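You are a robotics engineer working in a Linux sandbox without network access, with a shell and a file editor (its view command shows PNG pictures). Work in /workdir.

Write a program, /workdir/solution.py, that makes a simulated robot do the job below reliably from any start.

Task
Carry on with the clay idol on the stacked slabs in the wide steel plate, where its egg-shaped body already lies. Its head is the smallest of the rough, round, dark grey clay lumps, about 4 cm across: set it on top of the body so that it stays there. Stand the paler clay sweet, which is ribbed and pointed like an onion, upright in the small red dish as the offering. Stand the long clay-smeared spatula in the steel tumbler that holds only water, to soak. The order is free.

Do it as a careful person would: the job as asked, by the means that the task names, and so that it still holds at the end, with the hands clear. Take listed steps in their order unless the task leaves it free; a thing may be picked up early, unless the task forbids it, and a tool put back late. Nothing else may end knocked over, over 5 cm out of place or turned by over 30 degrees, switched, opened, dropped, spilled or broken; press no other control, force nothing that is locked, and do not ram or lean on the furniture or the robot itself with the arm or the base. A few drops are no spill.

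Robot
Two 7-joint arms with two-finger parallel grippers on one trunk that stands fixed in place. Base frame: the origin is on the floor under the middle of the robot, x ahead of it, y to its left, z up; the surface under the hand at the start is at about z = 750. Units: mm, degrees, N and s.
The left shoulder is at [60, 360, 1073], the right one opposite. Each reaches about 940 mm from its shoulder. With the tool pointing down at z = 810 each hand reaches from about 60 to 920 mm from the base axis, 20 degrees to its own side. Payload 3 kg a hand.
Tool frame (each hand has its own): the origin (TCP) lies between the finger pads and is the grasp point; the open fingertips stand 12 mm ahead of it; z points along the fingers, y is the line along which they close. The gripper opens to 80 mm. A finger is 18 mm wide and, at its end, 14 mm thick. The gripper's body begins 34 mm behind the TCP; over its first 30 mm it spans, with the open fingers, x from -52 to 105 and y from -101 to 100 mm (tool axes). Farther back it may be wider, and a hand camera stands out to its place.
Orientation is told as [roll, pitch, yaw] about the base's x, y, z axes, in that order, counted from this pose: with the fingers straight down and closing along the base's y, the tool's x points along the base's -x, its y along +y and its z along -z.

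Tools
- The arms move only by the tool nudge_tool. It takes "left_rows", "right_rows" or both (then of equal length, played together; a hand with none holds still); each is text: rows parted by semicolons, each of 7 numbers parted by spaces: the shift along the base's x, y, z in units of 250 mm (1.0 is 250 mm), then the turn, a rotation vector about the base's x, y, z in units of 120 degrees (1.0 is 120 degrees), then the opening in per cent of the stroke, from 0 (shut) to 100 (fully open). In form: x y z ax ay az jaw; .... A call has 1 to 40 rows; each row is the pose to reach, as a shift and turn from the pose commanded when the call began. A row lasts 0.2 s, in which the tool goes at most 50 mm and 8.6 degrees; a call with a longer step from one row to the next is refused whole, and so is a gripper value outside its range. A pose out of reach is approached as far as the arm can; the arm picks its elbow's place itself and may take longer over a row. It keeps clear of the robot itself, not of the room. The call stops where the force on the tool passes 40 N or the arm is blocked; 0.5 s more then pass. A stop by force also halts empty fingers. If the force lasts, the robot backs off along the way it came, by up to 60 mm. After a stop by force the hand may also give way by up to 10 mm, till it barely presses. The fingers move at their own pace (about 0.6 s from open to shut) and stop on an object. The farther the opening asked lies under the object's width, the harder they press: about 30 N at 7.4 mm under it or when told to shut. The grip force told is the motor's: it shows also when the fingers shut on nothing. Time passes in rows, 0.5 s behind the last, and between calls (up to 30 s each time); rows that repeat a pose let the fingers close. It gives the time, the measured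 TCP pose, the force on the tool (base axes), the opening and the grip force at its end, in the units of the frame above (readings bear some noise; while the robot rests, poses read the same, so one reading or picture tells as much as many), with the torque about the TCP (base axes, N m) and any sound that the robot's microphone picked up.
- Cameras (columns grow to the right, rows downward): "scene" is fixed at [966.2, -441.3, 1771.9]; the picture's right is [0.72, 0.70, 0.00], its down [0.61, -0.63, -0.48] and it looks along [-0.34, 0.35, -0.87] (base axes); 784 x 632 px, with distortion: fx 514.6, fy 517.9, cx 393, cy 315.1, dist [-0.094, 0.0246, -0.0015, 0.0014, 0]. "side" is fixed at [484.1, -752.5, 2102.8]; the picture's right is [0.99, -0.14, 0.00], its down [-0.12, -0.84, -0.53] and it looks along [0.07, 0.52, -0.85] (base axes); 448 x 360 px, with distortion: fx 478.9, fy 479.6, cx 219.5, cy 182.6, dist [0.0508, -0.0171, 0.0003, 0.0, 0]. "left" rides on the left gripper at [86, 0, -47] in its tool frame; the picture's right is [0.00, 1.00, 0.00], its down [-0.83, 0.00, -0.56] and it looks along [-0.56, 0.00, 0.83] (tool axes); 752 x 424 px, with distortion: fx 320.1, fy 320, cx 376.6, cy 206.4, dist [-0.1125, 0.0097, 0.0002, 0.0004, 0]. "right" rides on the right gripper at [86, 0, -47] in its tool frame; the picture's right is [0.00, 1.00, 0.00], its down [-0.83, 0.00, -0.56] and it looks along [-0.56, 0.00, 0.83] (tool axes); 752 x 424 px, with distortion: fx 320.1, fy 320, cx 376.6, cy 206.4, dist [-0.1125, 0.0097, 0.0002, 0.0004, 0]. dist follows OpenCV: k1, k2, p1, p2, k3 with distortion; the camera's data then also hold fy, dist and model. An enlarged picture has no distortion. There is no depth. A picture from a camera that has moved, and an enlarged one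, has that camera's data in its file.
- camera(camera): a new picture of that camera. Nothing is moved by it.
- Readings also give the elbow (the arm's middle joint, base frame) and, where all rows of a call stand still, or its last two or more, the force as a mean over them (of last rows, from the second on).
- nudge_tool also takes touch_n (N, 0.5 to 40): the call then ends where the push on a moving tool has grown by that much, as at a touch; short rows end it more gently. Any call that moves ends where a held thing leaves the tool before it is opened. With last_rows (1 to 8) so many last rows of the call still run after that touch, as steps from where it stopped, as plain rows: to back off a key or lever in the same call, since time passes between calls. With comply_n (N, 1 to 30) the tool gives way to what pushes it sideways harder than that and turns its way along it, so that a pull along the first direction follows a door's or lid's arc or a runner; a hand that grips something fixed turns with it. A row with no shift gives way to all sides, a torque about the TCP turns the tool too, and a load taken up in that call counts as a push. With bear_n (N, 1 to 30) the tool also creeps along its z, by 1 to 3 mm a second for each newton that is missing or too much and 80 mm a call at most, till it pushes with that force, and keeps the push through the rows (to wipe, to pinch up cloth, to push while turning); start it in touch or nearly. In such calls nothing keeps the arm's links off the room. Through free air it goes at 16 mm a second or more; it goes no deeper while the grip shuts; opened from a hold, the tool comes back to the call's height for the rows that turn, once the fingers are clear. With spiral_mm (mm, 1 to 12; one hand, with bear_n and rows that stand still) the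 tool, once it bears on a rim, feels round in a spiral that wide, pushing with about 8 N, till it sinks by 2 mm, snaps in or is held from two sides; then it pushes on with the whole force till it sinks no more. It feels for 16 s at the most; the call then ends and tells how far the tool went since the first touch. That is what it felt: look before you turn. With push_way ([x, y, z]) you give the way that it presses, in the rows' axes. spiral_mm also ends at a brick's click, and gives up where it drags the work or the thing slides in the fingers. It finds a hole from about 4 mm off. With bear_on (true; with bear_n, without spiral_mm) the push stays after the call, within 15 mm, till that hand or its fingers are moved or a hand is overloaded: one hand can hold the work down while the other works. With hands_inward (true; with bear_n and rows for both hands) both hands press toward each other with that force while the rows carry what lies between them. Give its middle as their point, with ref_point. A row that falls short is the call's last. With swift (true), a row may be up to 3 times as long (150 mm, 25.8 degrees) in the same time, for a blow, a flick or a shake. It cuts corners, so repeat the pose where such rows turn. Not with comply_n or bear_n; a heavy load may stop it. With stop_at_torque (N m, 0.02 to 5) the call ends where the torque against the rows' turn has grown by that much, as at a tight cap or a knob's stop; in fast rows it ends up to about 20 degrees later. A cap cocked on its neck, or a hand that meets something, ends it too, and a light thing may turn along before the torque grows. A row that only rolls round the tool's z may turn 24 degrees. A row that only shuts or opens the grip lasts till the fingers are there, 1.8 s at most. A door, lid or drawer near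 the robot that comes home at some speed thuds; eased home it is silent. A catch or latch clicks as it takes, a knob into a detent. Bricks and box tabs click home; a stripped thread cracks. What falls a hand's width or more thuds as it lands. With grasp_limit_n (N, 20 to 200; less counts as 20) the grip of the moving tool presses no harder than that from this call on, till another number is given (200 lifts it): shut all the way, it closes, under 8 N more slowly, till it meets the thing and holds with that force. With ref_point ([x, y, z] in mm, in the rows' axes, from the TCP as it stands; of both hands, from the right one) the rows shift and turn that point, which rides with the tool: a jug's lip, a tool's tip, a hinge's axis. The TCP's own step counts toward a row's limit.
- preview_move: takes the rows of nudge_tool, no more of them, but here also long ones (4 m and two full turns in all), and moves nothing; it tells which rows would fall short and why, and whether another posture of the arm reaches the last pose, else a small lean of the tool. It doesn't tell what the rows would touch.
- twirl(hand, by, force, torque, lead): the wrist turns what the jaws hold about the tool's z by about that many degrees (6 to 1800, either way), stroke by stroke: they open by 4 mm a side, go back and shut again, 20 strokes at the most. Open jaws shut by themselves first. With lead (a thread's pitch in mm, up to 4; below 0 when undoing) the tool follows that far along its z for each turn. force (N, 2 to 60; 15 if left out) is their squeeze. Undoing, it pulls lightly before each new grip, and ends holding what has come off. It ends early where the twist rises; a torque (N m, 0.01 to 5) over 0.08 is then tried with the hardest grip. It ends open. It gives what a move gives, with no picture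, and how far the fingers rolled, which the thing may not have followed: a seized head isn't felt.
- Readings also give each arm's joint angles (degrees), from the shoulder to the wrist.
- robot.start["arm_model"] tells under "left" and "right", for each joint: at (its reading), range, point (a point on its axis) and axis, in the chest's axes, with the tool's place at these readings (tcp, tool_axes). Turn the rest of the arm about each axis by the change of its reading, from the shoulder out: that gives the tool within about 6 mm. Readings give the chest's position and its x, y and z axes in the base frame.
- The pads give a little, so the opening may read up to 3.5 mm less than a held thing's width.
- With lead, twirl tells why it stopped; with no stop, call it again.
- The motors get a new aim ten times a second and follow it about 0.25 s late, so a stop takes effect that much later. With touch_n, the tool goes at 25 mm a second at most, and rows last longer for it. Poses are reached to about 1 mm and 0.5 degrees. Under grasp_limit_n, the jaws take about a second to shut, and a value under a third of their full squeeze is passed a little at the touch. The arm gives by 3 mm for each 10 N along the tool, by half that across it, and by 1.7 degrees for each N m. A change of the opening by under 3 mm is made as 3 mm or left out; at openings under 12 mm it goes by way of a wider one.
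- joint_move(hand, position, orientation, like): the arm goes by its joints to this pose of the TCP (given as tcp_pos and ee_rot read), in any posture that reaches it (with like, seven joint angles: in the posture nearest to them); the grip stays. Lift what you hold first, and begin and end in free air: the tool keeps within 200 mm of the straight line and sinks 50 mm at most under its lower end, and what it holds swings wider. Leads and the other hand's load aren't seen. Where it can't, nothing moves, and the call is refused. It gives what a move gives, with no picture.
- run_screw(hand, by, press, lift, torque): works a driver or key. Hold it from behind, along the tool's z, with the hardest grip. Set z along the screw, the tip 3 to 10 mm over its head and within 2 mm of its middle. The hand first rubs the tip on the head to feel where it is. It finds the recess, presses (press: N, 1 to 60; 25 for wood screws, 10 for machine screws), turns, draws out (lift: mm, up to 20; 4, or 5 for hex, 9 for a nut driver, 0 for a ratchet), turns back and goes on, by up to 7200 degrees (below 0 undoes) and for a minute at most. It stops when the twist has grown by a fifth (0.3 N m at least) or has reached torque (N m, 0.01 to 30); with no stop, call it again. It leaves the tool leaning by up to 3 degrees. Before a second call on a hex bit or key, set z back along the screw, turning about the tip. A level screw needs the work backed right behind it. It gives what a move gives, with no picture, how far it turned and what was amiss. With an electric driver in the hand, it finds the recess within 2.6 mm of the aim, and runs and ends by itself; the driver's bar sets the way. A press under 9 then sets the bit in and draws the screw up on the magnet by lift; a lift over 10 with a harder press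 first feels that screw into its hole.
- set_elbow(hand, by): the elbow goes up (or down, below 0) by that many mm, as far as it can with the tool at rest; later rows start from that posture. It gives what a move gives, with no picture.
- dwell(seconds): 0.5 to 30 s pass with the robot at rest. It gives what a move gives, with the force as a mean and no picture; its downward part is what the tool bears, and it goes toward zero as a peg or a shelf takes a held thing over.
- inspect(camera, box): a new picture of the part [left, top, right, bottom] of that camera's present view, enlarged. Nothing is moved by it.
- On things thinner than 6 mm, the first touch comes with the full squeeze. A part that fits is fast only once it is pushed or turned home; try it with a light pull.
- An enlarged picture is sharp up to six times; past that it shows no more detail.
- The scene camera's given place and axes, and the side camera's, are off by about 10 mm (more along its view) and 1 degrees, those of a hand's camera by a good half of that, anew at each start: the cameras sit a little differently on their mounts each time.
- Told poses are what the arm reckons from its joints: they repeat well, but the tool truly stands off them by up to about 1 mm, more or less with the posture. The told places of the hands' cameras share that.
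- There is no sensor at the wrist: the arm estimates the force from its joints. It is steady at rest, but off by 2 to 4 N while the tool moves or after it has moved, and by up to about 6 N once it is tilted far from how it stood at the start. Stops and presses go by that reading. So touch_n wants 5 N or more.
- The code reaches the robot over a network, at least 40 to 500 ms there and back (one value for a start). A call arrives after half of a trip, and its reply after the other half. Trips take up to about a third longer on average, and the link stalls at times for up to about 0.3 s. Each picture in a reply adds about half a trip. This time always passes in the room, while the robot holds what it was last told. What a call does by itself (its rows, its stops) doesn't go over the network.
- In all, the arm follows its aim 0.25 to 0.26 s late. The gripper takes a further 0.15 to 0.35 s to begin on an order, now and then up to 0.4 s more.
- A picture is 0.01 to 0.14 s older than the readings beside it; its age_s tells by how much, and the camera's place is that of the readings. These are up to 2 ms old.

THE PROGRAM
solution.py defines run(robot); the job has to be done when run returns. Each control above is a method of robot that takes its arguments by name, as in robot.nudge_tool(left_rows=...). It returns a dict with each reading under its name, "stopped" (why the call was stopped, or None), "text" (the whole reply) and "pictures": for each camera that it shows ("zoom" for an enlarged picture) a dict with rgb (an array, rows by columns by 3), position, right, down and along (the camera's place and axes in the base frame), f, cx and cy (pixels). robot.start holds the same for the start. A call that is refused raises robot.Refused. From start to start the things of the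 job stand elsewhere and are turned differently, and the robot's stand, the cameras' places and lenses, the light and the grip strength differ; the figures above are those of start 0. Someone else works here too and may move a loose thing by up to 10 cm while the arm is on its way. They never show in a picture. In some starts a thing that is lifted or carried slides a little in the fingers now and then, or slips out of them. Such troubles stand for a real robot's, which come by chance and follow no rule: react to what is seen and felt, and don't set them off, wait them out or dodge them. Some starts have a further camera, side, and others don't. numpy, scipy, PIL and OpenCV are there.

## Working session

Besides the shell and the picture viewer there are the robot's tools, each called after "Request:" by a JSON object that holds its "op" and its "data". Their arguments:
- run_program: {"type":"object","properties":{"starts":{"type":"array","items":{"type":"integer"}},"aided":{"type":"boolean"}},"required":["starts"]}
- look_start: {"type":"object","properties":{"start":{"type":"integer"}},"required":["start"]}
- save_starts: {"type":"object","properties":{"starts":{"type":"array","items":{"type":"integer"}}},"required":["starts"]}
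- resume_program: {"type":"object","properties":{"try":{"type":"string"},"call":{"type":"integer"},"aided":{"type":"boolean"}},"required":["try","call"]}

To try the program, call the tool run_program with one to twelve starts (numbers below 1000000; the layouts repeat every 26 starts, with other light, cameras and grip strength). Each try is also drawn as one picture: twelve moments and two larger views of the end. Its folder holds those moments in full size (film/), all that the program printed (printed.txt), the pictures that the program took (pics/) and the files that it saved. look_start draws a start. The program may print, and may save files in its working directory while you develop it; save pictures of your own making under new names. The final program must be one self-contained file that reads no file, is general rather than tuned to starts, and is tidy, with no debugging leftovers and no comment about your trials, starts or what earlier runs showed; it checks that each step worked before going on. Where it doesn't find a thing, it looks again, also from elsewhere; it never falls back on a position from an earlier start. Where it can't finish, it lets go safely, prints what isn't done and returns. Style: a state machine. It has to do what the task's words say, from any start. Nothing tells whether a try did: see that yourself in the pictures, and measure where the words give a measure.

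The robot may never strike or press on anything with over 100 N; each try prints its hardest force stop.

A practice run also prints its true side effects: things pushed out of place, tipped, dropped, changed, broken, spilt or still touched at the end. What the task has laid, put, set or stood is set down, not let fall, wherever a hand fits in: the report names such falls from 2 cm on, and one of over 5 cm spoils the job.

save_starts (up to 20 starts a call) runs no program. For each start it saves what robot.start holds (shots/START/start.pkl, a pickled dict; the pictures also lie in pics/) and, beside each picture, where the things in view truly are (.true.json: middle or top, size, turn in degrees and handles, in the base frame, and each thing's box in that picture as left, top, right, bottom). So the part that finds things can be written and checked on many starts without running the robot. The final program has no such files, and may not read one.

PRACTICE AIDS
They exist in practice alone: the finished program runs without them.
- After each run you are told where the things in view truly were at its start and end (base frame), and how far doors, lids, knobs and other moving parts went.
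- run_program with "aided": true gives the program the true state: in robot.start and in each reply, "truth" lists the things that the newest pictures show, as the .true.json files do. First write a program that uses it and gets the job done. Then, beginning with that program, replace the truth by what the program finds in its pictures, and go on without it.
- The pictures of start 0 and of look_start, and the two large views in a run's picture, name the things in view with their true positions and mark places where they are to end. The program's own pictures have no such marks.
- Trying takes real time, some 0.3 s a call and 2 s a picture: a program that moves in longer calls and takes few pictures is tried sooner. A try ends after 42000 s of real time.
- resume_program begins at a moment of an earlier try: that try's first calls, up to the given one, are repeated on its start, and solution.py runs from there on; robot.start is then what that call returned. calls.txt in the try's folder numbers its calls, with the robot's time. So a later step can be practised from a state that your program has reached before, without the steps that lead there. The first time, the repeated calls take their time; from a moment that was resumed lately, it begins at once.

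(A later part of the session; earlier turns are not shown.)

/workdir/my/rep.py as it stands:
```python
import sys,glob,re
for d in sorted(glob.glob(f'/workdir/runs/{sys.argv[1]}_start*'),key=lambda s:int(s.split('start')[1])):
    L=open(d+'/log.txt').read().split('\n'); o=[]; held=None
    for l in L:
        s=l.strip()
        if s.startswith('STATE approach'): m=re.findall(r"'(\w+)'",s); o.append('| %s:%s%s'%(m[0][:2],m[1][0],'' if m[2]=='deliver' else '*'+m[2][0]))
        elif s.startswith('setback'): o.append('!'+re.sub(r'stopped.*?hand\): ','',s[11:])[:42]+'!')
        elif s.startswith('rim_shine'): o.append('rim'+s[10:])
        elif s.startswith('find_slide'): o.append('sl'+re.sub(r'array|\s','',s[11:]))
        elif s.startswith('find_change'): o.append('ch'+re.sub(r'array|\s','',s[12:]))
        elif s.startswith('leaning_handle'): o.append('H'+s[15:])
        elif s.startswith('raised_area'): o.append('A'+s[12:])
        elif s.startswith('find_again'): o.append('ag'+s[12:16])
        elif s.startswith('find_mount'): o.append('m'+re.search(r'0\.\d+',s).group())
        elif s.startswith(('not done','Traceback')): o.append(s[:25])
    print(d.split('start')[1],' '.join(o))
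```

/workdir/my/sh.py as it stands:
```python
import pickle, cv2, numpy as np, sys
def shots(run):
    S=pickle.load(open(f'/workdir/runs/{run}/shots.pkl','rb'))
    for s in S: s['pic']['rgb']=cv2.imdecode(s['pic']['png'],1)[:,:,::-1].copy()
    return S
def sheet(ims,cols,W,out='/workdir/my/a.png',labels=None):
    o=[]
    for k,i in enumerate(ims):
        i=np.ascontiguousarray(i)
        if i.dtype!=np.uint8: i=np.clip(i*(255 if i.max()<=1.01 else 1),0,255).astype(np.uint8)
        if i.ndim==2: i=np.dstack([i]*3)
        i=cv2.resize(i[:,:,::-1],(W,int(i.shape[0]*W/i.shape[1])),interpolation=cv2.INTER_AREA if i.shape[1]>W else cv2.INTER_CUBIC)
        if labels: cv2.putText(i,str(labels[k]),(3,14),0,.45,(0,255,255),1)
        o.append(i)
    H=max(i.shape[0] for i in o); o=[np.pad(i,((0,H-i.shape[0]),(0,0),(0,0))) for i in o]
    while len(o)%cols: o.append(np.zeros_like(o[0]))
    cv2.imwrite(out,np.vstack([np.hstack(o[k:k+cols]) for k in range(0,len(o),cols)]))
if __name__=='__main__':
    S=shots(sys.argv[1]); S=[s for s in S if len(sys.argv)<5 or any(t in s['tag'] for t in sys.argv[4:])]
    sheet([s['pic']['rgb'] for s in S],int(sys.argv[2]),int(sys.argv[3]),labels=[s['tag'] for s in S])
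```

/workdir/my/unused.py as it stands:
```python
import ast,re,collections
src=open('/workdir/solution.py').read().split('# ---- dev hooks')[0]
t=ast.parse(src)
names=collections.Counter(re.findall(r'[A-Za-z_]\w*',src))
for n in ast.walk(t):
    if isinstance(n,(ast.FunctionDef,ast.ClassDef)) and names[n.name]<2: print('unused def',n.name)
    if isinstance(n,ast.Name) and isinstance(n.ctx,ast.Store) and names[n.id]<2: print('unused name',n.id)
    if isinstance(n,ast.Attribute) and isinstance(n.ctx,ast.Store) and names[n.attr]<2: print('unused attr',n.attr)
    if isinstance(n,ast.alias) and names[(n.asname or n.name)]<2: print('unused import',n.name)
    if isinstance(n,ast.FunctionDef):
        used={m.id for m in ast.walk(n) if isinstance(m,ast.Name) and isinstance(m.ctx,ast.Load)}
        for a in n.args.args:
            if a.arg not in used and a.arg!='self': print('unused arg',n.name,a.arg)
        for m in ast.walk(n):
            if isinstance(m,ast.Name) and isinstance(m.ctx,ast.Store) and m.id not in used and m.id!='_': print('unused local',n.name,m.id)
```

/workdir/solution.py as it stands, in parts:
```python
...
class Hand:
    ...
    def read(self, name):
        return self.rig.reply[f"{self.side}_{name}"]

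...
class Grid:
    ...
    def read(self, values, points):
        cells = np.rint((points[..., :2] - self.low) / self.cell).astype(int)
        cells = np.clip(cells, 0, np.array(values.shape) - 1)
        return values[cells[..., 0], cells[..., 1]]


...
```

Request:
{"op": "run_program", "data": {"starts": [128,129,130,131,132,133,134,135,136,137,138,145]}}

```text
start 128: the program ran to its end; ended at 504 s after 255 calls; force stops 0; side effects: none; picture: runs/022_start128/film.png
truly, at the start (base frame, mm): small stock lump middle [445.0, -70.0, 766.0]; clay ball middle [730.0, 6.0, 797.0]; dry clay modak middle [306.0, 169.0, 772.0], turned 98.0 degrees; red diya top [416.0, -300.0, 756.0], turned 133.0 degrees; clay spatula middle [336.0, 401.0, 765.0], turned -143.0 degrees; rinsing tumbler middle [332.0, -124.0, 799.0], turned 176.0 degrees; yellow flower bunch middle [809.0, 421.0, 1105.0], turned -90.0 degrees; string lights lead middle [428.0, 535.0, 1170.0]; small steel bowl middle [668.0, 298.0, 768.0], turned -90.0 degrees; tall vase middle [809.0, 438.0, 963.0], turned -90.0 degrees; string lights plug middle [350.0, 535.0, 1110.0], turned 0.0 degrees; small clay slab middle [730.0, 6.0, 774.0]; large clay slab middle [732.0, 24.0, 761.0]; newspaper sheet middle [675.0, -345.0, 750.0], its own corners [[532.0, -192.0, 750.0], [548.0, -512.0, 751.0], [818.0, -498.0, 750.0], [801.0, -178.0, 751.0]], 100% lying open; wide steel plate middle [721.0, 25.0, 759.0], turned -90.0 degrees; clay scrap middle [868.0, 259.0, 757.0]
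truly, at the end (base frame, mm): small stock lump middle [732.0, 7.0, 832.0]; clay ball middle [730.0, 6.0, 796.0]; dry clay modak middle [415.0, -300.0, 778.0], turned 41.0 degrees; red diya top [416.0, -300.0, 756.0], turned 133.0 degrees; clay spatula middle [351.0, -142.0, 846.0], turned 138.0 degrees; rinsing tumbler middle [332.0, -124.0, 799.0], turned 176.0 degrees; string lights lead middle [428.0, 535.0, 1170.0]; yellow flower bunch middle [809.0, 421.0, 1105.0], turned -90.0 degrees
truly, parts that move: wheel head turns from 0 (shut) to 360 (open) degrees: 0 at the start, 0 to 0 on the way, 0 at the end; socket switch turns from -8 (shut) to 8 (open) degrees: 8 at the start, 8 to 8 on the way, 8 at the end; left table drawer slides from 0 (shut) to 320 (open) mm: 0 at the start, 0 to 0 on the way, 0 at the end
setback in approach: the sweet is not where it was

start 129: the program ran to its end; ended at 270 s after 179 calls; force stops 0; side effects: none; picture: runs/022_start129/film.png
truly, at the start (base frame, mm): small stock lump middle [395.0, -20.0, 766.0]; clay ball middle [680.0, 56.0, 797.0]; dry clay modak middle [374.0, 196.0, 772.0], turned -126.0 degrees; red diya top [425.0, -471.0, 756.0], turned -4.0 degrees; clay spatula middle [434.0, 412.0, 765.0], turned -39.0 degrees; rinsing tumbler middle [399.0, -185.0, 799.0], turned -17.0 degrees; newspaper sheet middle [625.0, -295.0, 750.0], its own corners [[482.0, -142.0, 750.0], [499.0, -462.0, 751.0], [768.0, -448.0, 750.0], [751.0, -128.0, 751.0]], 100% lying open; yellow flower bunch middle [759.0, 471.0, 1105.0], turned -90.0 degrees; small steel bowl middle [618.0, 348.0, 768.0], turned -90.0 degrees; small clay slab middle [680.0, 56.0, 774.0]; large clay slab middle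 [682.0, 74.0, 761.0]; wide steel plate middle [671.0, 76.0, 759.0], turned -90.0 degrees; tall vase middle [759.0, 488.0, 963.0], turned -90.0 degrees; wheel head middle [630.0, -575.0, 815.0], turned to 0.0 degrees (shut 0.0, open 360.0); string lights lead middle [378.0, 585.0, 1170.0]; big stock lump middle [925.0, -390.0, 784.0]
truly, at the end (base frame, mm): small stock lump middle [681.0, 56.0, 833.0]; clay ball middle [680.0, 56.0, 796.0]; dry clay modak middle [424.0, -469.0, 778.0], turned 165.0 degrees; red diya top [425.0, -471.0, 756.0], turned -4.0 degrees; clay spatula middle [380.0, -204.0, 846.0], turned 48.0 degrees; rinsing tumbler middle [399.0, -185.0, 799.0], turned -17.0 degrees; string lights lead middle [378.0, 585.0, 1170.0]; string lights plug middle [300.0, 585.0, 1110.0], turned 0.0 degrees; yellow flower bunch middle [759.0, 471.0, 1105.0], turned -90.0 degrees; socket switch middle [300.0, 583.0, 1022.0], turned to 8.0 degrees (shut -8.0, open 8.0)
truly, parts that move: wheel head turns from 0 (shut) to 360 (open) degrees: 0 at the start, 0 to 0 on the way, 0 at the end; left table drawer slides from 0 (shut) to 320 (open) mm: 0 at the start, 0 to 0 on the way, 0 at the end; socket switch turns from -8 (shut) to 8 (open) degrees: 8 at the start, 8 to 8 on the way, 8 at the end; right table drawer slides from 0 (shut) to 320 (open) mm: 0 at the start, 0 to 0 on the way, 0 at the end; press lid turns from 0 (shut) to 105 (open) degrees: -0 at the start, -0 to -0 on the way, -0 at the end

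start 130: the program ran to its end; ended at 340 s after 208 calls; force stops 0; side effects: none; picture: runs/022_start130/film.png
truly, at the start (base frame, mm): small stock lump middle [445.0, -70.0, 766.0]; clay ball middle [730.0, 6.0, 797.0]; dry clay modak middle [360.0, 118.0, 772.0], turned 121.0 degrees; red diya top [379.0, -317.0, 756.0], turned 121.0 degrees; clay spatula middle [410.0, 381.0, 765.0], turned 133.0 degrees; rinsing tumbler middle [468.0, -138.0, 799.0], turned -2.0 degrees; yellow flower bunch middle [809.0, 421.0, 1105.0], turned -90.0 degrees; string lights lead middle [428.0, 535.0, 1170.0]; tall vase middle [809.0, 438.0, 963.0], turned -90.0 degrees; string lights plug middle [350.0, 535.0, 1110.0], turned 0.0 degrees; small steel bowl middle [668.0, 298.0, 768.0], turned -90.0 degrees; socket switch middle [350.0, 533.0, 1022.0], turned to 8.0 degrees (shut -8.0, open 8.0); newspaper sheet middle [675.0, -345.0, 750.0], its own corners [[532.0, -192.0, 750.0], [548.0, -512.0, 751.0], [818.0, -498.0, 750.0], [801.0, -178.0, 751.0]], 100% lying open; small clay slab middle [730.0, 6.0, 774.0]; large clay slab middle [732.0, 24.0, 761.0]; wide steel plate middle [721.0, 25.0, 759.0], turned -90.0 degrees
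truly, at the end (base frame, mm): small stock lump middle [731.0, 7.0, 832.0]; clay ball middle [730.0, 6.0, 796.0]; dry clay modak middle [376.0, -317.0, 778.0], turned 63.0 degrees; red diya top [379.0, -317.0, 756.0], turned 121.0 degrees; clay spatula middle [445.0, -151.0, 846.0], turned 32.0 degrees; rinsing tumbler middle [468.0, -138.0, 799.0], turned -2.0 degrees; string lights lead middle [428.0, 535.0, 1170.0]; string lights plug middle [350.0, 535.0, 1110.0], turned 0.0 degrees; socket switch middle [350.0, 533.0, 1022.0], turned to 8.0 degrees (shut -8.0, open 8.0); yellow flower bunch middle [809.0, 421.0, 1105.0], turned -90.0 degrees
truly, parts that move: socket switch turns from -8 (shut) to 8 (open) degrees: 8 at the start, 8 to 8 on the way, 8 at the end; wheel head turns from 0 (shut) to 360 (open) degrees: 0 at the start, 0 to 0 on the way, 0 at the end; left table drawer slides from 0 (shut) to 320 (open) mm: 0 at the start, 0 to 0 on the way, 0 at the end
setback in approach: the sweet is not where it was

start 131: the program ran to its end; ended at 493 s after 253 calls; force stops 0; side effects: none; picture: runs/022_start131/film.png
truly, at the start (base frame, mm): small stock lump middle [445.0, -20.0, 766.0]; clay ball middle [730.0, 56.0, 797.0]; dry clay modak middle [350.0, -45.0, 772.0], turned -12.0 degrees; red diya top [487.0, -474.0, 756.0], turned -2.0 degrees; clay spatula middle [349.0, 208.0, 765.0], turned -95.0 degrees; rinsing tumbler middle [408.0, -139.0, 799.0], turned -105.0 degrees; yellow flower bunch middle [809.0, 471.0, 1105.0], turned -90.0 degrees; small steel bowl middle [668.0, 348.0, 768.0], turned -90.0 degrees; small clay slab middle [730.0, 56.0, 774.0]; large clay slab middle [732.0, 74.0, 761.0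]; wide steel plate middle [721.0, 75.0, 759.0], turned -90.0 degrees; tall vase middle [809.0, 488.0, 963.0], turned -90.0 degrees; red lamp dish middle [487.0, -474.0, 762.0], turned -2.0 degrees; string lights lead middle [428.0, 585.0, 1170.0]; wheel head middle [680.0, -575.0, 815.0], turned to 0.0 degrees (shut 0.0, open 360.0); newspaper sheet middle [675.0, -295.0, 750.0], its own corners [[532.0, -142.0, 750.0], [548.0, -462.0, 751.0], [818.0, -448.0, 750.0], [801.0, -128.0, 751.0]], 100% lying open
truly, at the end (base frame, mm): small stock lump middle [732.0, 55.0, 832.0]; clay ball middle [730.0, 56.0, 796.0]; dry clay modak middle [484.0, -473.0, 778.0], turned -82.0 degrees; red diya top [487.0, -474.0, 756.0], turned -2.0 degrees; clay spatula middle [390.0, -159.0, 846.0], turned 46.0 degrees; rinsing tumbler middle [408.0, -139.0, 799.0], turned -105.0 degrees; string lights lead middle [428.0, 585.0, 1170.0]; string lights plug middle [350.0, 585.0, 1110.0], turned 0.0 degrees; socket switch middle [350.0, 583.0, 1022.0], turned to 8.0 degrees (shut -8.0, open 8.0); yellow flower bunch middle [809.0, 471.0, 1105.0], turned -90.0 degrees
truly, parts that move: wheel head turns from 0 (shut) to 360 (open) degrees: 0 at the start, 0 to 0 on the way, 0 at the end; left table drawer slides from 0 (shut) to 320 (open) mm: 0 at the start, 0 to 0 on the way, 0 at the end; socket switch turns from -8 (shut) to 8 (open) degrees: 8 at the start, 8 to 8 on the way, 8 at the end; press lid turns from 0 (shut) to 105 (open) degrees: -0 at the start, -0 to -0 on the way, -0 at the end
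setback in approach: the sweet is not where it was
setback in grasp: stopped in row 3 (right hand): the held thing left the tool; the commanded pose is now the m
setback in grasp: stopped in row 5 (left hand): the held thing left the tool; the commanded pose is now the me

start 132: the program ran to its end; ended at 350 s after 221 calls; force stops 0; side effects: none; picture: runs/022_start132/film.png
truly, at the start (base frame, mm): small stock lump middle [445.0, -70.0, 766.0]; clay ball middle [730.0, 6.0, 797.0]; dry clay modak middle [406.0, 103.0, 772.0], turned -106.0 degrees; red diya top [400.0, -456.0, 756.0], turned 69.0 degrees; clay spatula middle [340.0, 412.0, 765.0], turned -128.0 degrees; rinsing tumbler middle [375.0, -152.0, 799.0], turned 34.0 degrees; newspaper sheet middle [675.0, -345.0, 750.0], its own corners [[532.0, -192.0, 750.0], [548.0, -512.0, 751.0], [818.0, -498.0, 750.0], [801.0, -178.0, 751.0]], 100% lying open; string lights lead middle [428.0, 535.0, 1170.0]; yellow flower bunch middle [809.0, 421.0, 1105.0], turned -90.0 degrees; socket switch middle [350.0, 533.0, 1022.0], turned to 8.0 degrees (shut -8.0, open 8.0); small clay slab middle [730.0, 6.0, 774.0]; small steel bowl middle [668.0, 298.0, 768.0], turned -90.0 degrees; large clay slab middle [732.0, 24.0, 761.0]; wide steel plate middle [721.0, 25.0, 759.0], turned -90.0 degrees; red lamp dish middle [400.0, -456.0, 762.0], turned 69.0 degrees
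truly, at the end (base frame, mm): small stock lump middle [728.0, 10.0, 832.0]; clay ball middle [730.0, 6.0, 796.0]; dry clay modak middle [397.0, -454.0, 778.0], turned 175.0 degrees; red diya top [400.0, -456.0, 756.0], turned 69.0 degrees; clay spatula middle [348.0, -156.0, 846.0], turned 14.0 degrees; rinsing tumbler middle [375.0, -152.0, 799.0], turned 34.0 degrees; string lights lead middle [428.0, 535.0, 1170.0]; string lights plug middle [350.0, 535.0, 1110.0], turned 0.0 degrees; socket switch middle [350.0, 533.0, 1022.0], turned to 8.0 degrees (shut -8.0, open 8.0); yellow flower bunch middle [809.0, 421.0, 1105.0], turned -90.0 degrees
truly, parts that move: socket switch turns from -8 (shut) to 8 (open) degrees: 8 at the start, 8 to 8 on the way, 8 at the end; wheel head turns from 0 (shut) to 360 (open) degrees: 0 at the start, 0 to 0 on the way, 0 at the end; right table drawer slides from 0 (shut) to 320 (open) mm: 0 at the start, 0 to 0 on the way, 0 at the end

start 133: the program ran to its end; ended at 282 s after 172 calls; force stops 0; side effects: none; picture: runs/022_start133/film.png
truly, at the start (base frame, mm): small stock lump middle [445.0, 30.0, 766.0]; clay ball middle [730.0, 106.0, 797.0]; dry clay modak middle [491.0, 106.0, 772.0], turned -68.0 degrees; red diya top [406.0, -360.0, 756.0], turned 28.0 degrees; clay spatula middle [411.0, 398.0, 765.0], turned 147.0 degrees; rinsing tumbler middle [419.0, -204.0, 799.0], turned -22.0 degrees; newspaper sheet middle [675.0, -245.0, 750.0], its own corners [[532.0, -92.0, 750.0], [548.0, -412.0, 751.0], [818.0, -398.0, 750.0], [801.0, -78.0, 751.0]], 100% lying open; string lights lead middle [428.0, 635.0, 1170.0]; string lights plug middle [350.0, 635.0, 1110.0],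 turned 0.0 degrees; red lamp dish middle [406.0, -360.0, 762.0], turned 28.0 degrees; yellow flower bunch middle [809.0, 521.0, 1105.0], turned -90.0 degrees
truly, at the end (base frame, mm): small stock lump middle [732.0, 107.0, 832.0]; clay ball middle [730.0, 106.0, 796.0]; dry clay modak middle [404.0, -359.0, 778.0], turned -101.0 degrees; red diya top [406.0, -360.0, 756.0], turned 28.0 degrees; clay spatula middle [396.0, -217.0, 845.0], turned 29.0 degrees; rinsing tumbler middle [419.0, -204.0, 799.0], turned -22.0 degrees; string lights lead middle [428.0, 635.0, 1170.0]; string lights plug middle [350.0, 635.0, 1110.0], turned 0.0 degrees; socket switch middle [350.0, 633.0, 1022.0], turned to 8.0 degrees (shut -8.0, open 8.0); yellow flower bunch middle [809.0, 521.0, 1105.0], turned -90.0 degrees
truly, parts that move: left table drawer slides from 0 (shut) to 320 (open) mm: 0 at the start, 0 to 0 on the way, 0 at the end; socket switch turns from -8 (shut) to 8 (open) degrees: 8 at the start, 8 to 8 on the way, 8 at the end; wheel head turns from 0 (shut) to 360 (open) degrees: 0 at the start, 0 to 0 on the way, 0 at the end; right table drawer slides from 0 (shut) to 320 (open) mm: 0 at the start, 0 to 0 on the way, 0 at the end

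start 134: the program ran to its end; ended at 288 s after 178 calls; force stops 0; side effects: none; picture: runs/022_start134/film.png
truly, at the start (base frame, mm): small stock lump middle [395.0, -70.0, 766.0]; clay ball middle [680.0, 6.0, 797.0]; dry clay modak middle [455.0, 96.0, 772.0], turned -16.0 degrees; red diya top [366.0, -562.0, 756.0], turned -160.0 degrees; clay spatula middle [279.0, 169.0, 765.0], turned 104.0 degrees; rinsing tumbler middle [407.0, -264.0, 799.0], turned -171.0 degrees; small clay slab middle [680.0, 6.0, 774.0]; large clay slab middle [682.0, 24.0, 761.0]; wide steel plate middle [671.0, 25.0, 759.0], turned -90.0 degrees; newspaper sheet middle [625.0, -345.0, 750.0], its own corners [[482.0, -192.0, 750.0], [498.0, -512.0, 751.0], [768.0, -498.0, 750.0], [751.0, -178.0, 751.0]], 100% lying open; yellow flower bunch middle [759.0, 421.0, 1105.0], turned -90.0 degrees; small steel bowl middle [618.0, 298.0, 768.0], turned -90.0 degrees; tall vase middle [759.0, 438.0, 963.0], turned -90.0 degrees
truly, at the end (base frame, mm): small stock lump middle [680.0, 9.0, 832.0]; clay ball middle [680.0, 6.0, 796.0]; dry clay modak middle [364.0, -561.0, 778.0], turned -110.0 degrees; red diya top [366.0, -562.0, 756.0], turned -160.0 degrees; clay spatula middle [406.0, -291.0, 846.0], turned 93.0 degrees; rinsing tumbler middle [407.0, -264.0, 799.0], turned -171.0 degrees; string lights lead middle [378.0, 535.0, 1170.0]; string lights plug middle [300.0, 535.0, 1110.0], turned 0.0 degrees; yellow flower bunch middle [759.0, 421.0, 1105.0], turned -90.0 degrees; socket switch middle [300.0, 533.0, 1022.0], turned to 8.0 degrees (shut -8.0, open 8.0)
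truly, parts that move: wheel head turns from 0 (shut) to 360 (open) degrees: 0 at the start, 0 to 0 on the way, 0 at the end; socket switch turns from -8 (shut) to 8 (open) degrees: 8 at the start, 8 to 8 on the way, 8 at the end; press lid turns from 0 (shut) to 105 (open) degrees: -0 at the start, -0 to -0 on the way, -0 at the end

start 135: the program ran to its end; ended at 297 s after 179 calls; force stops 0; side effects: none; picture: runs/022_start135/film.png
truly, at the start (base frame, mm): small stock lump middle [445.0, -20.0, 766.0]; clay ball middle [730.0, 56.0, 797.0]; dry clay modak middle [360.0, 130.0, 772.0], turned -6.0 degrees; red diya top [470.0, -356.0, 756.0], turned -119.0 degrees; clay spatula middle [484.0, 283.0, 765.0], turned -90.0 degrees; rinsing tumbler middle [388.0, -95.0, 799.0], turned -110.0 degrees; newspaper sheet middle [675.0, -295.0, 750.0], its own corners [[532.0, -142.0, 750.0], [548.0, -462.0, 751.0], [818.0, -448.0, 750.0], [801.0, -128.0, 751.0]], 100% lying open; red lamp dish middle [470.0, -356.0, 762.0], turned -119.0 degrees; yellow flower bunch middle [809.0, 471.0, 1105.0], turned -90.0 degrees; small steel bowl middle [668.0, 348.0, 768.0], turned -90.0 degrees; small clay slab middle [730.0, 56.0, 774.0]; string lights lead middle [428.0, 585.0, 1170.0]; large clay slab middle [732.0, 74.0, 761.0]; wide steel plate middle [721.0, 75.0, 759.0], turned -90.0 degrees; string lights plug middle [350.0, 585.0, 1110.0], turned 0.0 degrees; tall vase middle [809.0, 488.0, 963.0], turned -90.0 degrees
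truly, at the end (base frame, mm): small stock lump middle [734.0, 57.0, 832.0]; clay ball middle [730.0, 56.0, 796.0]; dry clay modak middle [470.0, -355.0, 778.0], turned -76.0 degrees; red diya top [470.0, -356.0, 756.0], turned -119.0 degrees; clay spatula middle [414.0, -99.0, 846.0], turned 165.0 degrees; rinsing tumbler middle [388.0, -95.0, 799.0], turned -110.0 degrees; string lights lead middle [428.0, 585.0, 1170.0]; string lights plug middle [350.0, 585.0, 1110.0], turned 0.0 degrees; socket switch middle [350.0, 583.0, 1022.0], turned to 8.0 degrees (shut -8.0, open 8.0); yellow flower bunch middle [809.0, 471.0, 1105.0], turned -90.0 degrees
truly, parts that move: socket switch turns from -8 (shut) to 8 (open) degrees: 8 at the start, 8 to 8 on the way, 8 at the end; wheel head turns from 0 (shut) to 360 (open) degrees: 0 at the start, 0 to 0 on the way, 0 at the end

start 136: the program ran to its end; ended at 278 s after 180 calls; force stops 0; side effects: none; picture: runs/022_start136/film.png
truly, at the start (base frame, mm): small stock lump middle [445.0, -70.0, 766.0]; clay ball middle [730.0, 6.0, 797.0]; dry clay modak middle [279.0, -15.0, 772.0], turned 34.0 degrees; red diya top [494.0, -397.0, 756.0], turned -90.0 degrees; clay spatula middle [447.0, 397.0, 765.0], turned 146.0 degrees; rinsing tumbler middle [299.0, -345.0, 799.0], turned 26.0 degrees; yellow flower bunch middle [809.0, 421.0, 1105.0], turned -90.0 degrees; string lights lead middle [428.0, 535.0, 1170.0]; red lamp dish middle [494.0, -397.0, 762.0], turned -90.0 degrees; string lights plug middle [350.0, 535.0, 1110.0], turned 0.0 degrees; tall vase middle [809.0, 438.0, 963.0], turned -90.0 degrees; small steel bowl middle [668.0, 298.0, 768.0], turned -90.0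 degrees; socket switch middle [350.0, 533.0, 1022.0], turned to 8.0 degrees (shut -8.0, open 8.0)
truly, at the end (base frame, mm): small stock lump middle [728.0, 8.0, 832.0]; clay ball middle [730.0, 6.0, 796.0]; dry clay modak middle [493.0, -394.0, 778.0], turned -21.0 degrees; red diya top [494.0, -397.0, 756.0], turned -90.0 degrees; clay spatula middle [302.0, -371.0, 846.0], turned 90.0 degrees; rinsing tumbler middle [299.0, -345.0, 799.0], turned 26.0 degrees; string lights lead middle [428.0, 535.0, 1170.0]; string lights plug middle [350.0, 535.0, 1110.0], turned 0.0 degrees; socket switch middle [350.0, 533.0, 1022.0], turned to 8.0 degrees (shut -8.0, open 8.0); yellow flower bunch middle [809.0, 421.0, 1105.0], turned -90.0 degrees
truly, parts that move: socket switch turns from -8 (shut) to 8 (open) degrees: 8 at the start, 8 to 8 on the way, 8 at the end; left table drawer slides from 0 (shut) to 320 (open) mm: 0 at the start, 0 to 0 on the way, 0 at the end; wheel head turns from 0 (shut) to 360 (open) degrees: 0 at the start, 0 to 0 on the way, 0 at the end; right table drawer slides from 0 (shut) to 320 (open) mm: 0 at the start, 0 to 0 on the way, 0 at the end

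start 137: the program ran to its end; ended at 344 s after 227 calls; force stops 0; side effects: none; picture: runs/022_start137/film.png
truly, at the start (base frame, mm): small stock lump middle [445.0, -70.0, 766.0]; clay ball middle [730.0, 6.0, 797.0]; dry clay modak middle [364.0, 281.0, 772.0], turned 30.0 degrees; red diya top [481.0, -225.0, 756.0], turned 51.0 degrees; clay spatula middle [467.0, 386.0, 765.0], turned 72.0 degrees; rinsing tumbler middle [295.0, -66.0, 799.0], turned -35.0 degrees; yellow flower bunch middle [809.0, 421.0, 1105.0], turned -90.0 degrees; string lights lead middle [428.0, 535.0, 1170.0]; string lights plug middle [350.0, 535.0, 1110.0], turned 0.0 degrees; tall vase middle [809.0, 438.0, 963.0], turned -90.0 degrees; socket switch middle [350.0, 533.0, 1022.0], turned to 8.0 degrees (shut -8.0, open 8.0); small steel bowl middle [668.0, 298.0, 768.0], turned -90.0 degrees; red lamp dish middle [481.0, -225.0, 762.0], turned 51.0 degrees
truly, at the end (base frame, mm): small stock lump middle [729.0, 10.0, 832.0]; clay ball middle [730.0, 6.0, 796.0]; dry clay modak middle [478.0, -223.0, 778.0], turned -14.0 degrees; red diya top [481.0, -225.0, 756.0], turned 51.0 degrees; clay spatula middle [274.0, -50.0, 846.0], turned -42.0 degrees; rinsing tumbler middle [295.0, -66.0, 799.0], turned -35.0 degrees; string lights lead middle [428.0, 535.0, 1170.0]; string lights plug middle [350.0, 535.0, 1110.0], turned 0.0 degrees; socket switch middle [350.0, 533.0, 1022.0], turned to 8.0 degrees (shut -8.0, open 8.0); yellow flower bunch middle [809.0, 421.0, 1105.0], turned -90.0 degrees
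truly, parts that move: socket switch turns from -8 (shut) to 8 (open) degrees: 8 at the start, 8 to 8 on the way, 8 at the end; wheel head turns from 0 (shut) to 360 (open) degrees: 0 at the start, 0 to 0 on the way, 0 at the end; left table drawer slides from 0 (shut) to 320 (open) mm: 0 at the start, 0 to 0 on the way, 0 at the end
setback in approach: the sweet is not where it was

start 138: the program ran to its end; ended at 326 s after 208 calls; force stops 0; side effects: none; picture: runs/022_start138/film.png
truly, at the start (base frame, mm): small stock lump middle [395.0, -20.0, 766.0]; clay ball middle [680.0, 56.0, 797.0]; dry clay modak middle [392.0, 38.0, 772.0], turned -172.0 degrees; red diya top [428.0, -433.0, 756.0], turned 30.0 degrees; clay spatula middle [448.0, 488.0, 765.0], turned -110.0 degrees; rinsing tumbler middle [383.0, -99.0, 799.0], turned -81.0 degrees; yellow flower bunch middle [759.0, 471.0, 1105.0], turned -90.0 degrees; tall vase middle [759.0, 488.0, 963.0], turned -90.0 degrees; small steel bowl middle [618.0, 348.0, 768.0], turned -90.0 degrees; small clay slab middle [680.0, 56.0, 774.0]; large clay slab middle [682.0, 74.0, 761.0]; wide steel plate middle [671.0, 75.0, 759.0], turned -90.0 degrees; clay scrap middle [818.0, 309.0, 757.0]; newspaper sheet middle [625.0, -295.0, 750.0], its own corners [[482.0, -142.0, 750.0], [498.0, -462.0, 751.0], [768.0, -448.0, 750.0], [751.0, -128.0, 751.0]], 100% lying open
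truly, at the end (base frame, mm): small stock lump middle [677.0, 60.0, 832.0]; clay ball middle [680.0, 56.0, 796.0]; dry clay modak middle [428.0, -434.0, 778.0], turned 125.0 degrees; red diya top [428.0, -433.0, 756.0], turned 30.0 degrees; clay spatula middle [409.0, -103.0, 846.0], turned 163.0 degrees; rinsing tumbler middle [383.0, -99.0, 799.0], turned -81.0 degrees; string lights lead middle [378.0, 585.0, 1170.0]; string lights plug middle [300.0, 585.0, 1110.0], turned 0.0 degrees; yellow flower bunch middle [759.0, 471.0, 1105.0], turned -90.0 degrees; socket switch middle [300.0, 583.0, 1022.0], turned to 8.0 degrees (shut -8.0, open 8.0)
truly, parts that move: socket switch turns from -8 (shut) to 8 (open) degrees: 8 at the start, 8 to 8 on the way, 8 at the end; wheel head turns from 0 (shut) to 360 (open) degrees: 0 at the start, 0 to 0 on the way, 0 at the end; press lid turns from 0 (shut) to 105 (open) degrees: -0 at the start, -0 to -0 on the way, -0 at the end

start 145: the program ran to its end; ended at 406 s after 215 calls; force stops 0; side effects: none; picture: runs/022_start145/film.png
truly, at the start (base frame, mm): small stock lump middle [445.0, 30.0, 766.0]; clay ball middle [730.0, 106.0, 797.0]; dry clay modak middle [310.0, 251.0, 772.0], turned -111.0 degrees; red diya top [418.0, -254.0, 756.0], turned 86.0 degrees; clay spatula middle [401.0, 514.0, 765.0], turned -101.0 degrees; rinsing tumbler middle [292.0, -234.0, 799.0], turned 12.0 degrees; newspaper sheet middle [675.0, -245.0, 750.0], its own corners [[532.0, -92.0, 750.0], [548.0, -412.0, 751.0], [818.0, -398.0, 750.0], [801.0, -78.0, 751.0]], 100% lying open; yellow flower bunch middle [809.0, 521.0, 1105.0], turned -90.0 degrees; small steel bowl middle [668.0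, 398.0, 768.0], turned -90.0 degrees; string lights lead middle [428.0, 635.0, 1170.0]; tall vase middle [809.0, 538.0, 963.0], turned -90.0 degrees; red lamp dish middle [418.0, -254.0, 762.0], turned 86.0 degrees; wheel head middle [680.0, -525.0, 815.0], turned to 0.0 degrees (shut 0.0, open 360.0); small clay slab middle [730.0, 106.0, 774.0]; large clay slab middle [732.0, 124.0, 761.0]; wide steel plate middle [721.0, 125.0, 759.0], turned -90.0 degrees
truly, at the end (base frame, mm): small stock lump middle [733.0, 104.0, 832.0]; clay ball middle [730.0, 106.0, 796.0]; dry clay modak middle [412.0, -254.0, 778.0], turned -138.0 degrees; red diya top [418.0, -254.0, 756.0], turned 86.0 degrees; clay spatula middle [271.0, -250.0, 846.0], turned 31.0 degrees; rinsing tumbler middle [292.0, -234.0, 799.0], turned 12.0 degrees; yellow flower bunch middle [809.0, 521.0, 1105.0], turned -90.0 degrees
truly, parts that move: wheel head turns from 0 (shut) to 360 (open) degrees: 0 at the start, 0 to 0 on the way, 0 at the end; socket switch turns from -8 (shut) to 8 (open) degrees: 8 at the start, 8 to 8 on the way, 8 at the end; left table drawer slides from 0 (shut) to 320 (open) mm: 0 at the start, 0 to 0 on the way, 0 at the end
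```

```bash
cd /workdir; python my/rep.py 022; grep -h "cpu" runs/022_start*/log.txt | grep finish | awk '{printf $NF" "}'; echo; grep -n "NOTE dish\|NOTE sweet\|find_mount" runs/022_start145/log.txt | cut -c1-100; cat > /tmp/v.py <<'EOF'
import sys; sys.path.insert(0,'/workdir/my')
from sh import *
import glob,os
ims=[];lab=[]
for d in sorted(glob.glob('/workdir/runs/022_start*')):
    S=[s for s in shots(os.path.basename(d)) if s['zoom'] and s['tag'].startswith('examine<is_done')]
    ims.append(S[-1]['pic']['rgb'][:,164:588]); lab.append(d[-3:])
sheet(ims,6,200,labels=lab)
EOF
python /tmp/v.py
```

```text
128 m0.46 m0.36 | sw:r !approach: the sweet is not where it was! | sw:r | he:r ag0.73 A815 | sp:l*r | sp:r sl(0.89,([0.3,-0.,0.1])) rim0.38 H1.0 A815
129 m0.44 m0.41 | sw:r | he:l ag0.72 A743 | sp:l sl(0.86,([-0.4,0.,0.7])) rim0.33 H1.0 A753
130 m0.46 m0.4 | sw:r !approach: the sweet is not where it was! | sw:r | he:r ag0.82 A767 | sp:l sl(0.83,([1.4,-0.,-10.9])) rim0.42 H1.0 A798
131 m0.46 m0.39 | sw:r !approach: the sweet is not where it was! | sw:r !grasp: the held thing left the tool; the c! | sw:r | he:l ag0.73 A711 | sp:l !grasp: the held thing left the tool; the c! | sp:l sl(0.83,([-3.,-0.,-3.6])) rim0.4 H1.0 A807
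132 m0.46 m0.38 | sw:r | he:r ag0.72 A750 | sp:l*r | sp:r sl(0.89,([0.2,0.,0.3])) rim0.4 H1.0 A749
133 m0.46 m0.41 | sw:r | he:l ag0.71 A827 | sp:l sl(0.87,([4.8,0.,-9.7])) rim0.39 H1.0 A848
134 m0.47 m0.42 | sw:r | he:r ag0.76 A758 | sp:r sl(0.8,([-0.3,0.,-9.5])) rim0.38 H0.9 A761
135 m0.47 m0.38 | sw:r | he:l ag0.78 A716 | sp:l sl(0.85,([2.,0.,-4.9])) rim0.34 H1.0 A790
136 m0.45 m0.42 | sw:r | he:r ag0.72 A762 | sp:l sl(0.52,([-8.5,-0.,-9.3])) rim0.4 H1.0 A751
137 m0.47 m0.43 | sw:l !approach: the sweet is not where it was! | sw:l | he:r ag0.74 A827 | sp:l sl(0.82,([7.9,-0.,-16.])) rim0.4 H1.0 A832
138 m0.45 m0.35 | sw:r | he:l ag0.8, A656 | sp:l*r | sp:l sl(0.8,([-0.7,-0.,0.8])) rim0.4 H1.0 A731
145 m0.47 m0.44 | sw:r | he:l ag0.75 A729 | sp:l*r | sp:r sl(0.81,([-0.2,0.,-9.4])) rim0.36 H1.0 A771
62 41 48 70 58 41 43 41 40 56 51 60 
7:    find_mount (np.float64(0.47), array([-1. ,  3.2, -1.1, -0.2]))
13:    find_mount (np.float64(0.44), array([10.2,  2.2, -3.4, -0.1]))
32:   NOTE dish [ 421. -258.  750.] err 
49:   NOTE sweet [310. 251. 750.] err 
66:   NOTE sweet [310. 253. 750.] err 
71:   NOTE sweet [311. 251. 750.] err 
81:   NOTE dish [ 418. -255.  750.] err 
84:   NOTE dish [ 417. -255.  750.] err 
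89:   NOTE sweet [ 417. -255.  756.] err 
99:   NOTE sweet [ 413. -254.  756.] err 
295:   NOTE sweet [ 414. -255.  756.] err 
```

View /workdir/my/a.png

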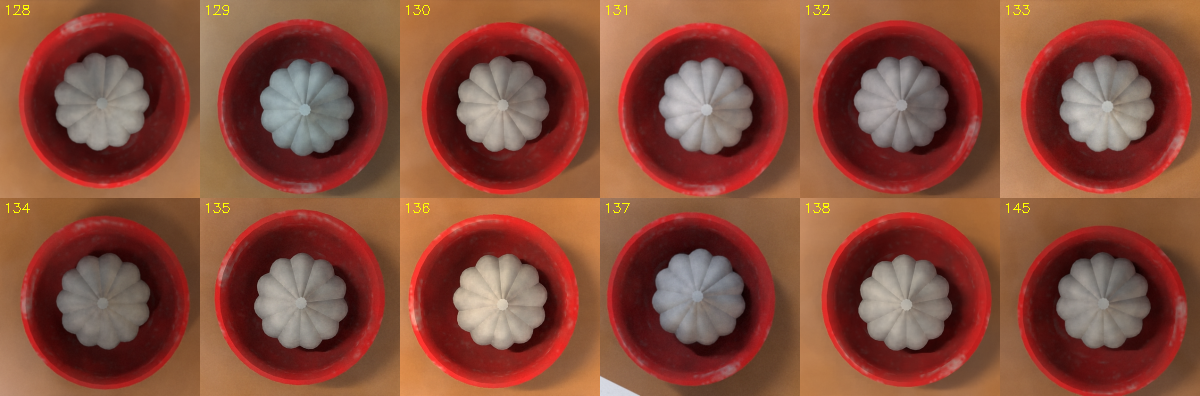

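```bash
cd /workdir && cat my/build.sh && my/build.sh && wc -l solution.py && awk 'length>110' solution.py | head && tail -40 solution.py && python -c "import ast;ast.parse(open('solution.py').read())" && python my/unused.py; grep -nE "open\(|pickle|truth|imwrite|np\.save|np\.load" solution.py
```

```text
#!/bin/bash
cd /workdir; cat my/parts/p[0-9]_*.py > solution.py; [ "$1" = dev ] && cat my/dev.py >> solution.py; python -m py_compile solution.py && wc -l solution.py
2114 solution.py
2114 solution.py
        self.rig.call("dwell", seconds=2)
        return self.calibrate

    def review(self):
        """What was done earlier has to hold still."""
        self.count["reviews"] += 1
        for errand in self.done[:-1] if self.count["reviews"] < 3 else ():
            if not errand.is_done():
                self.done.remove(errand)
                raise Setback(errand.duty)
        return self.finish

    def give_up(self):
        """Lay what is still held on a free spot."""
        if self.plan and len(self.plan.hand.load):
            self.plan.hand.pose = self.plan.hand.measured()
            self.plan.hand.withdraw(0)
            self.lay_down()
        return self.finish

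    def finish(self):
        """Leave the hands empty and clear, and tell what is not done."""
        for hand in self.rig.hands:
            try:
                hand.pose = hand.measured()
                if len(hand.load):
                    hand.glide(hand.pose.at_height(TABLE + 14), pace=5, touch_n=5)
                    self.plan.errand.let_go(hand)
                hand.withdraw(0)
                hand.park()
            except (Setback, self.rig.robot.Refused) as setback:
                print(f"setback in finish: {setback}")
        for errand in self.errands:
            if errand not in self.done:
                print(f"not done: {errand.duty}")
        return None


def run(robot):
    Job(robot).run()
unused def __matmul__
unused arg set_down grip
unused arg set_down grip
unused arg deliveries tool
```

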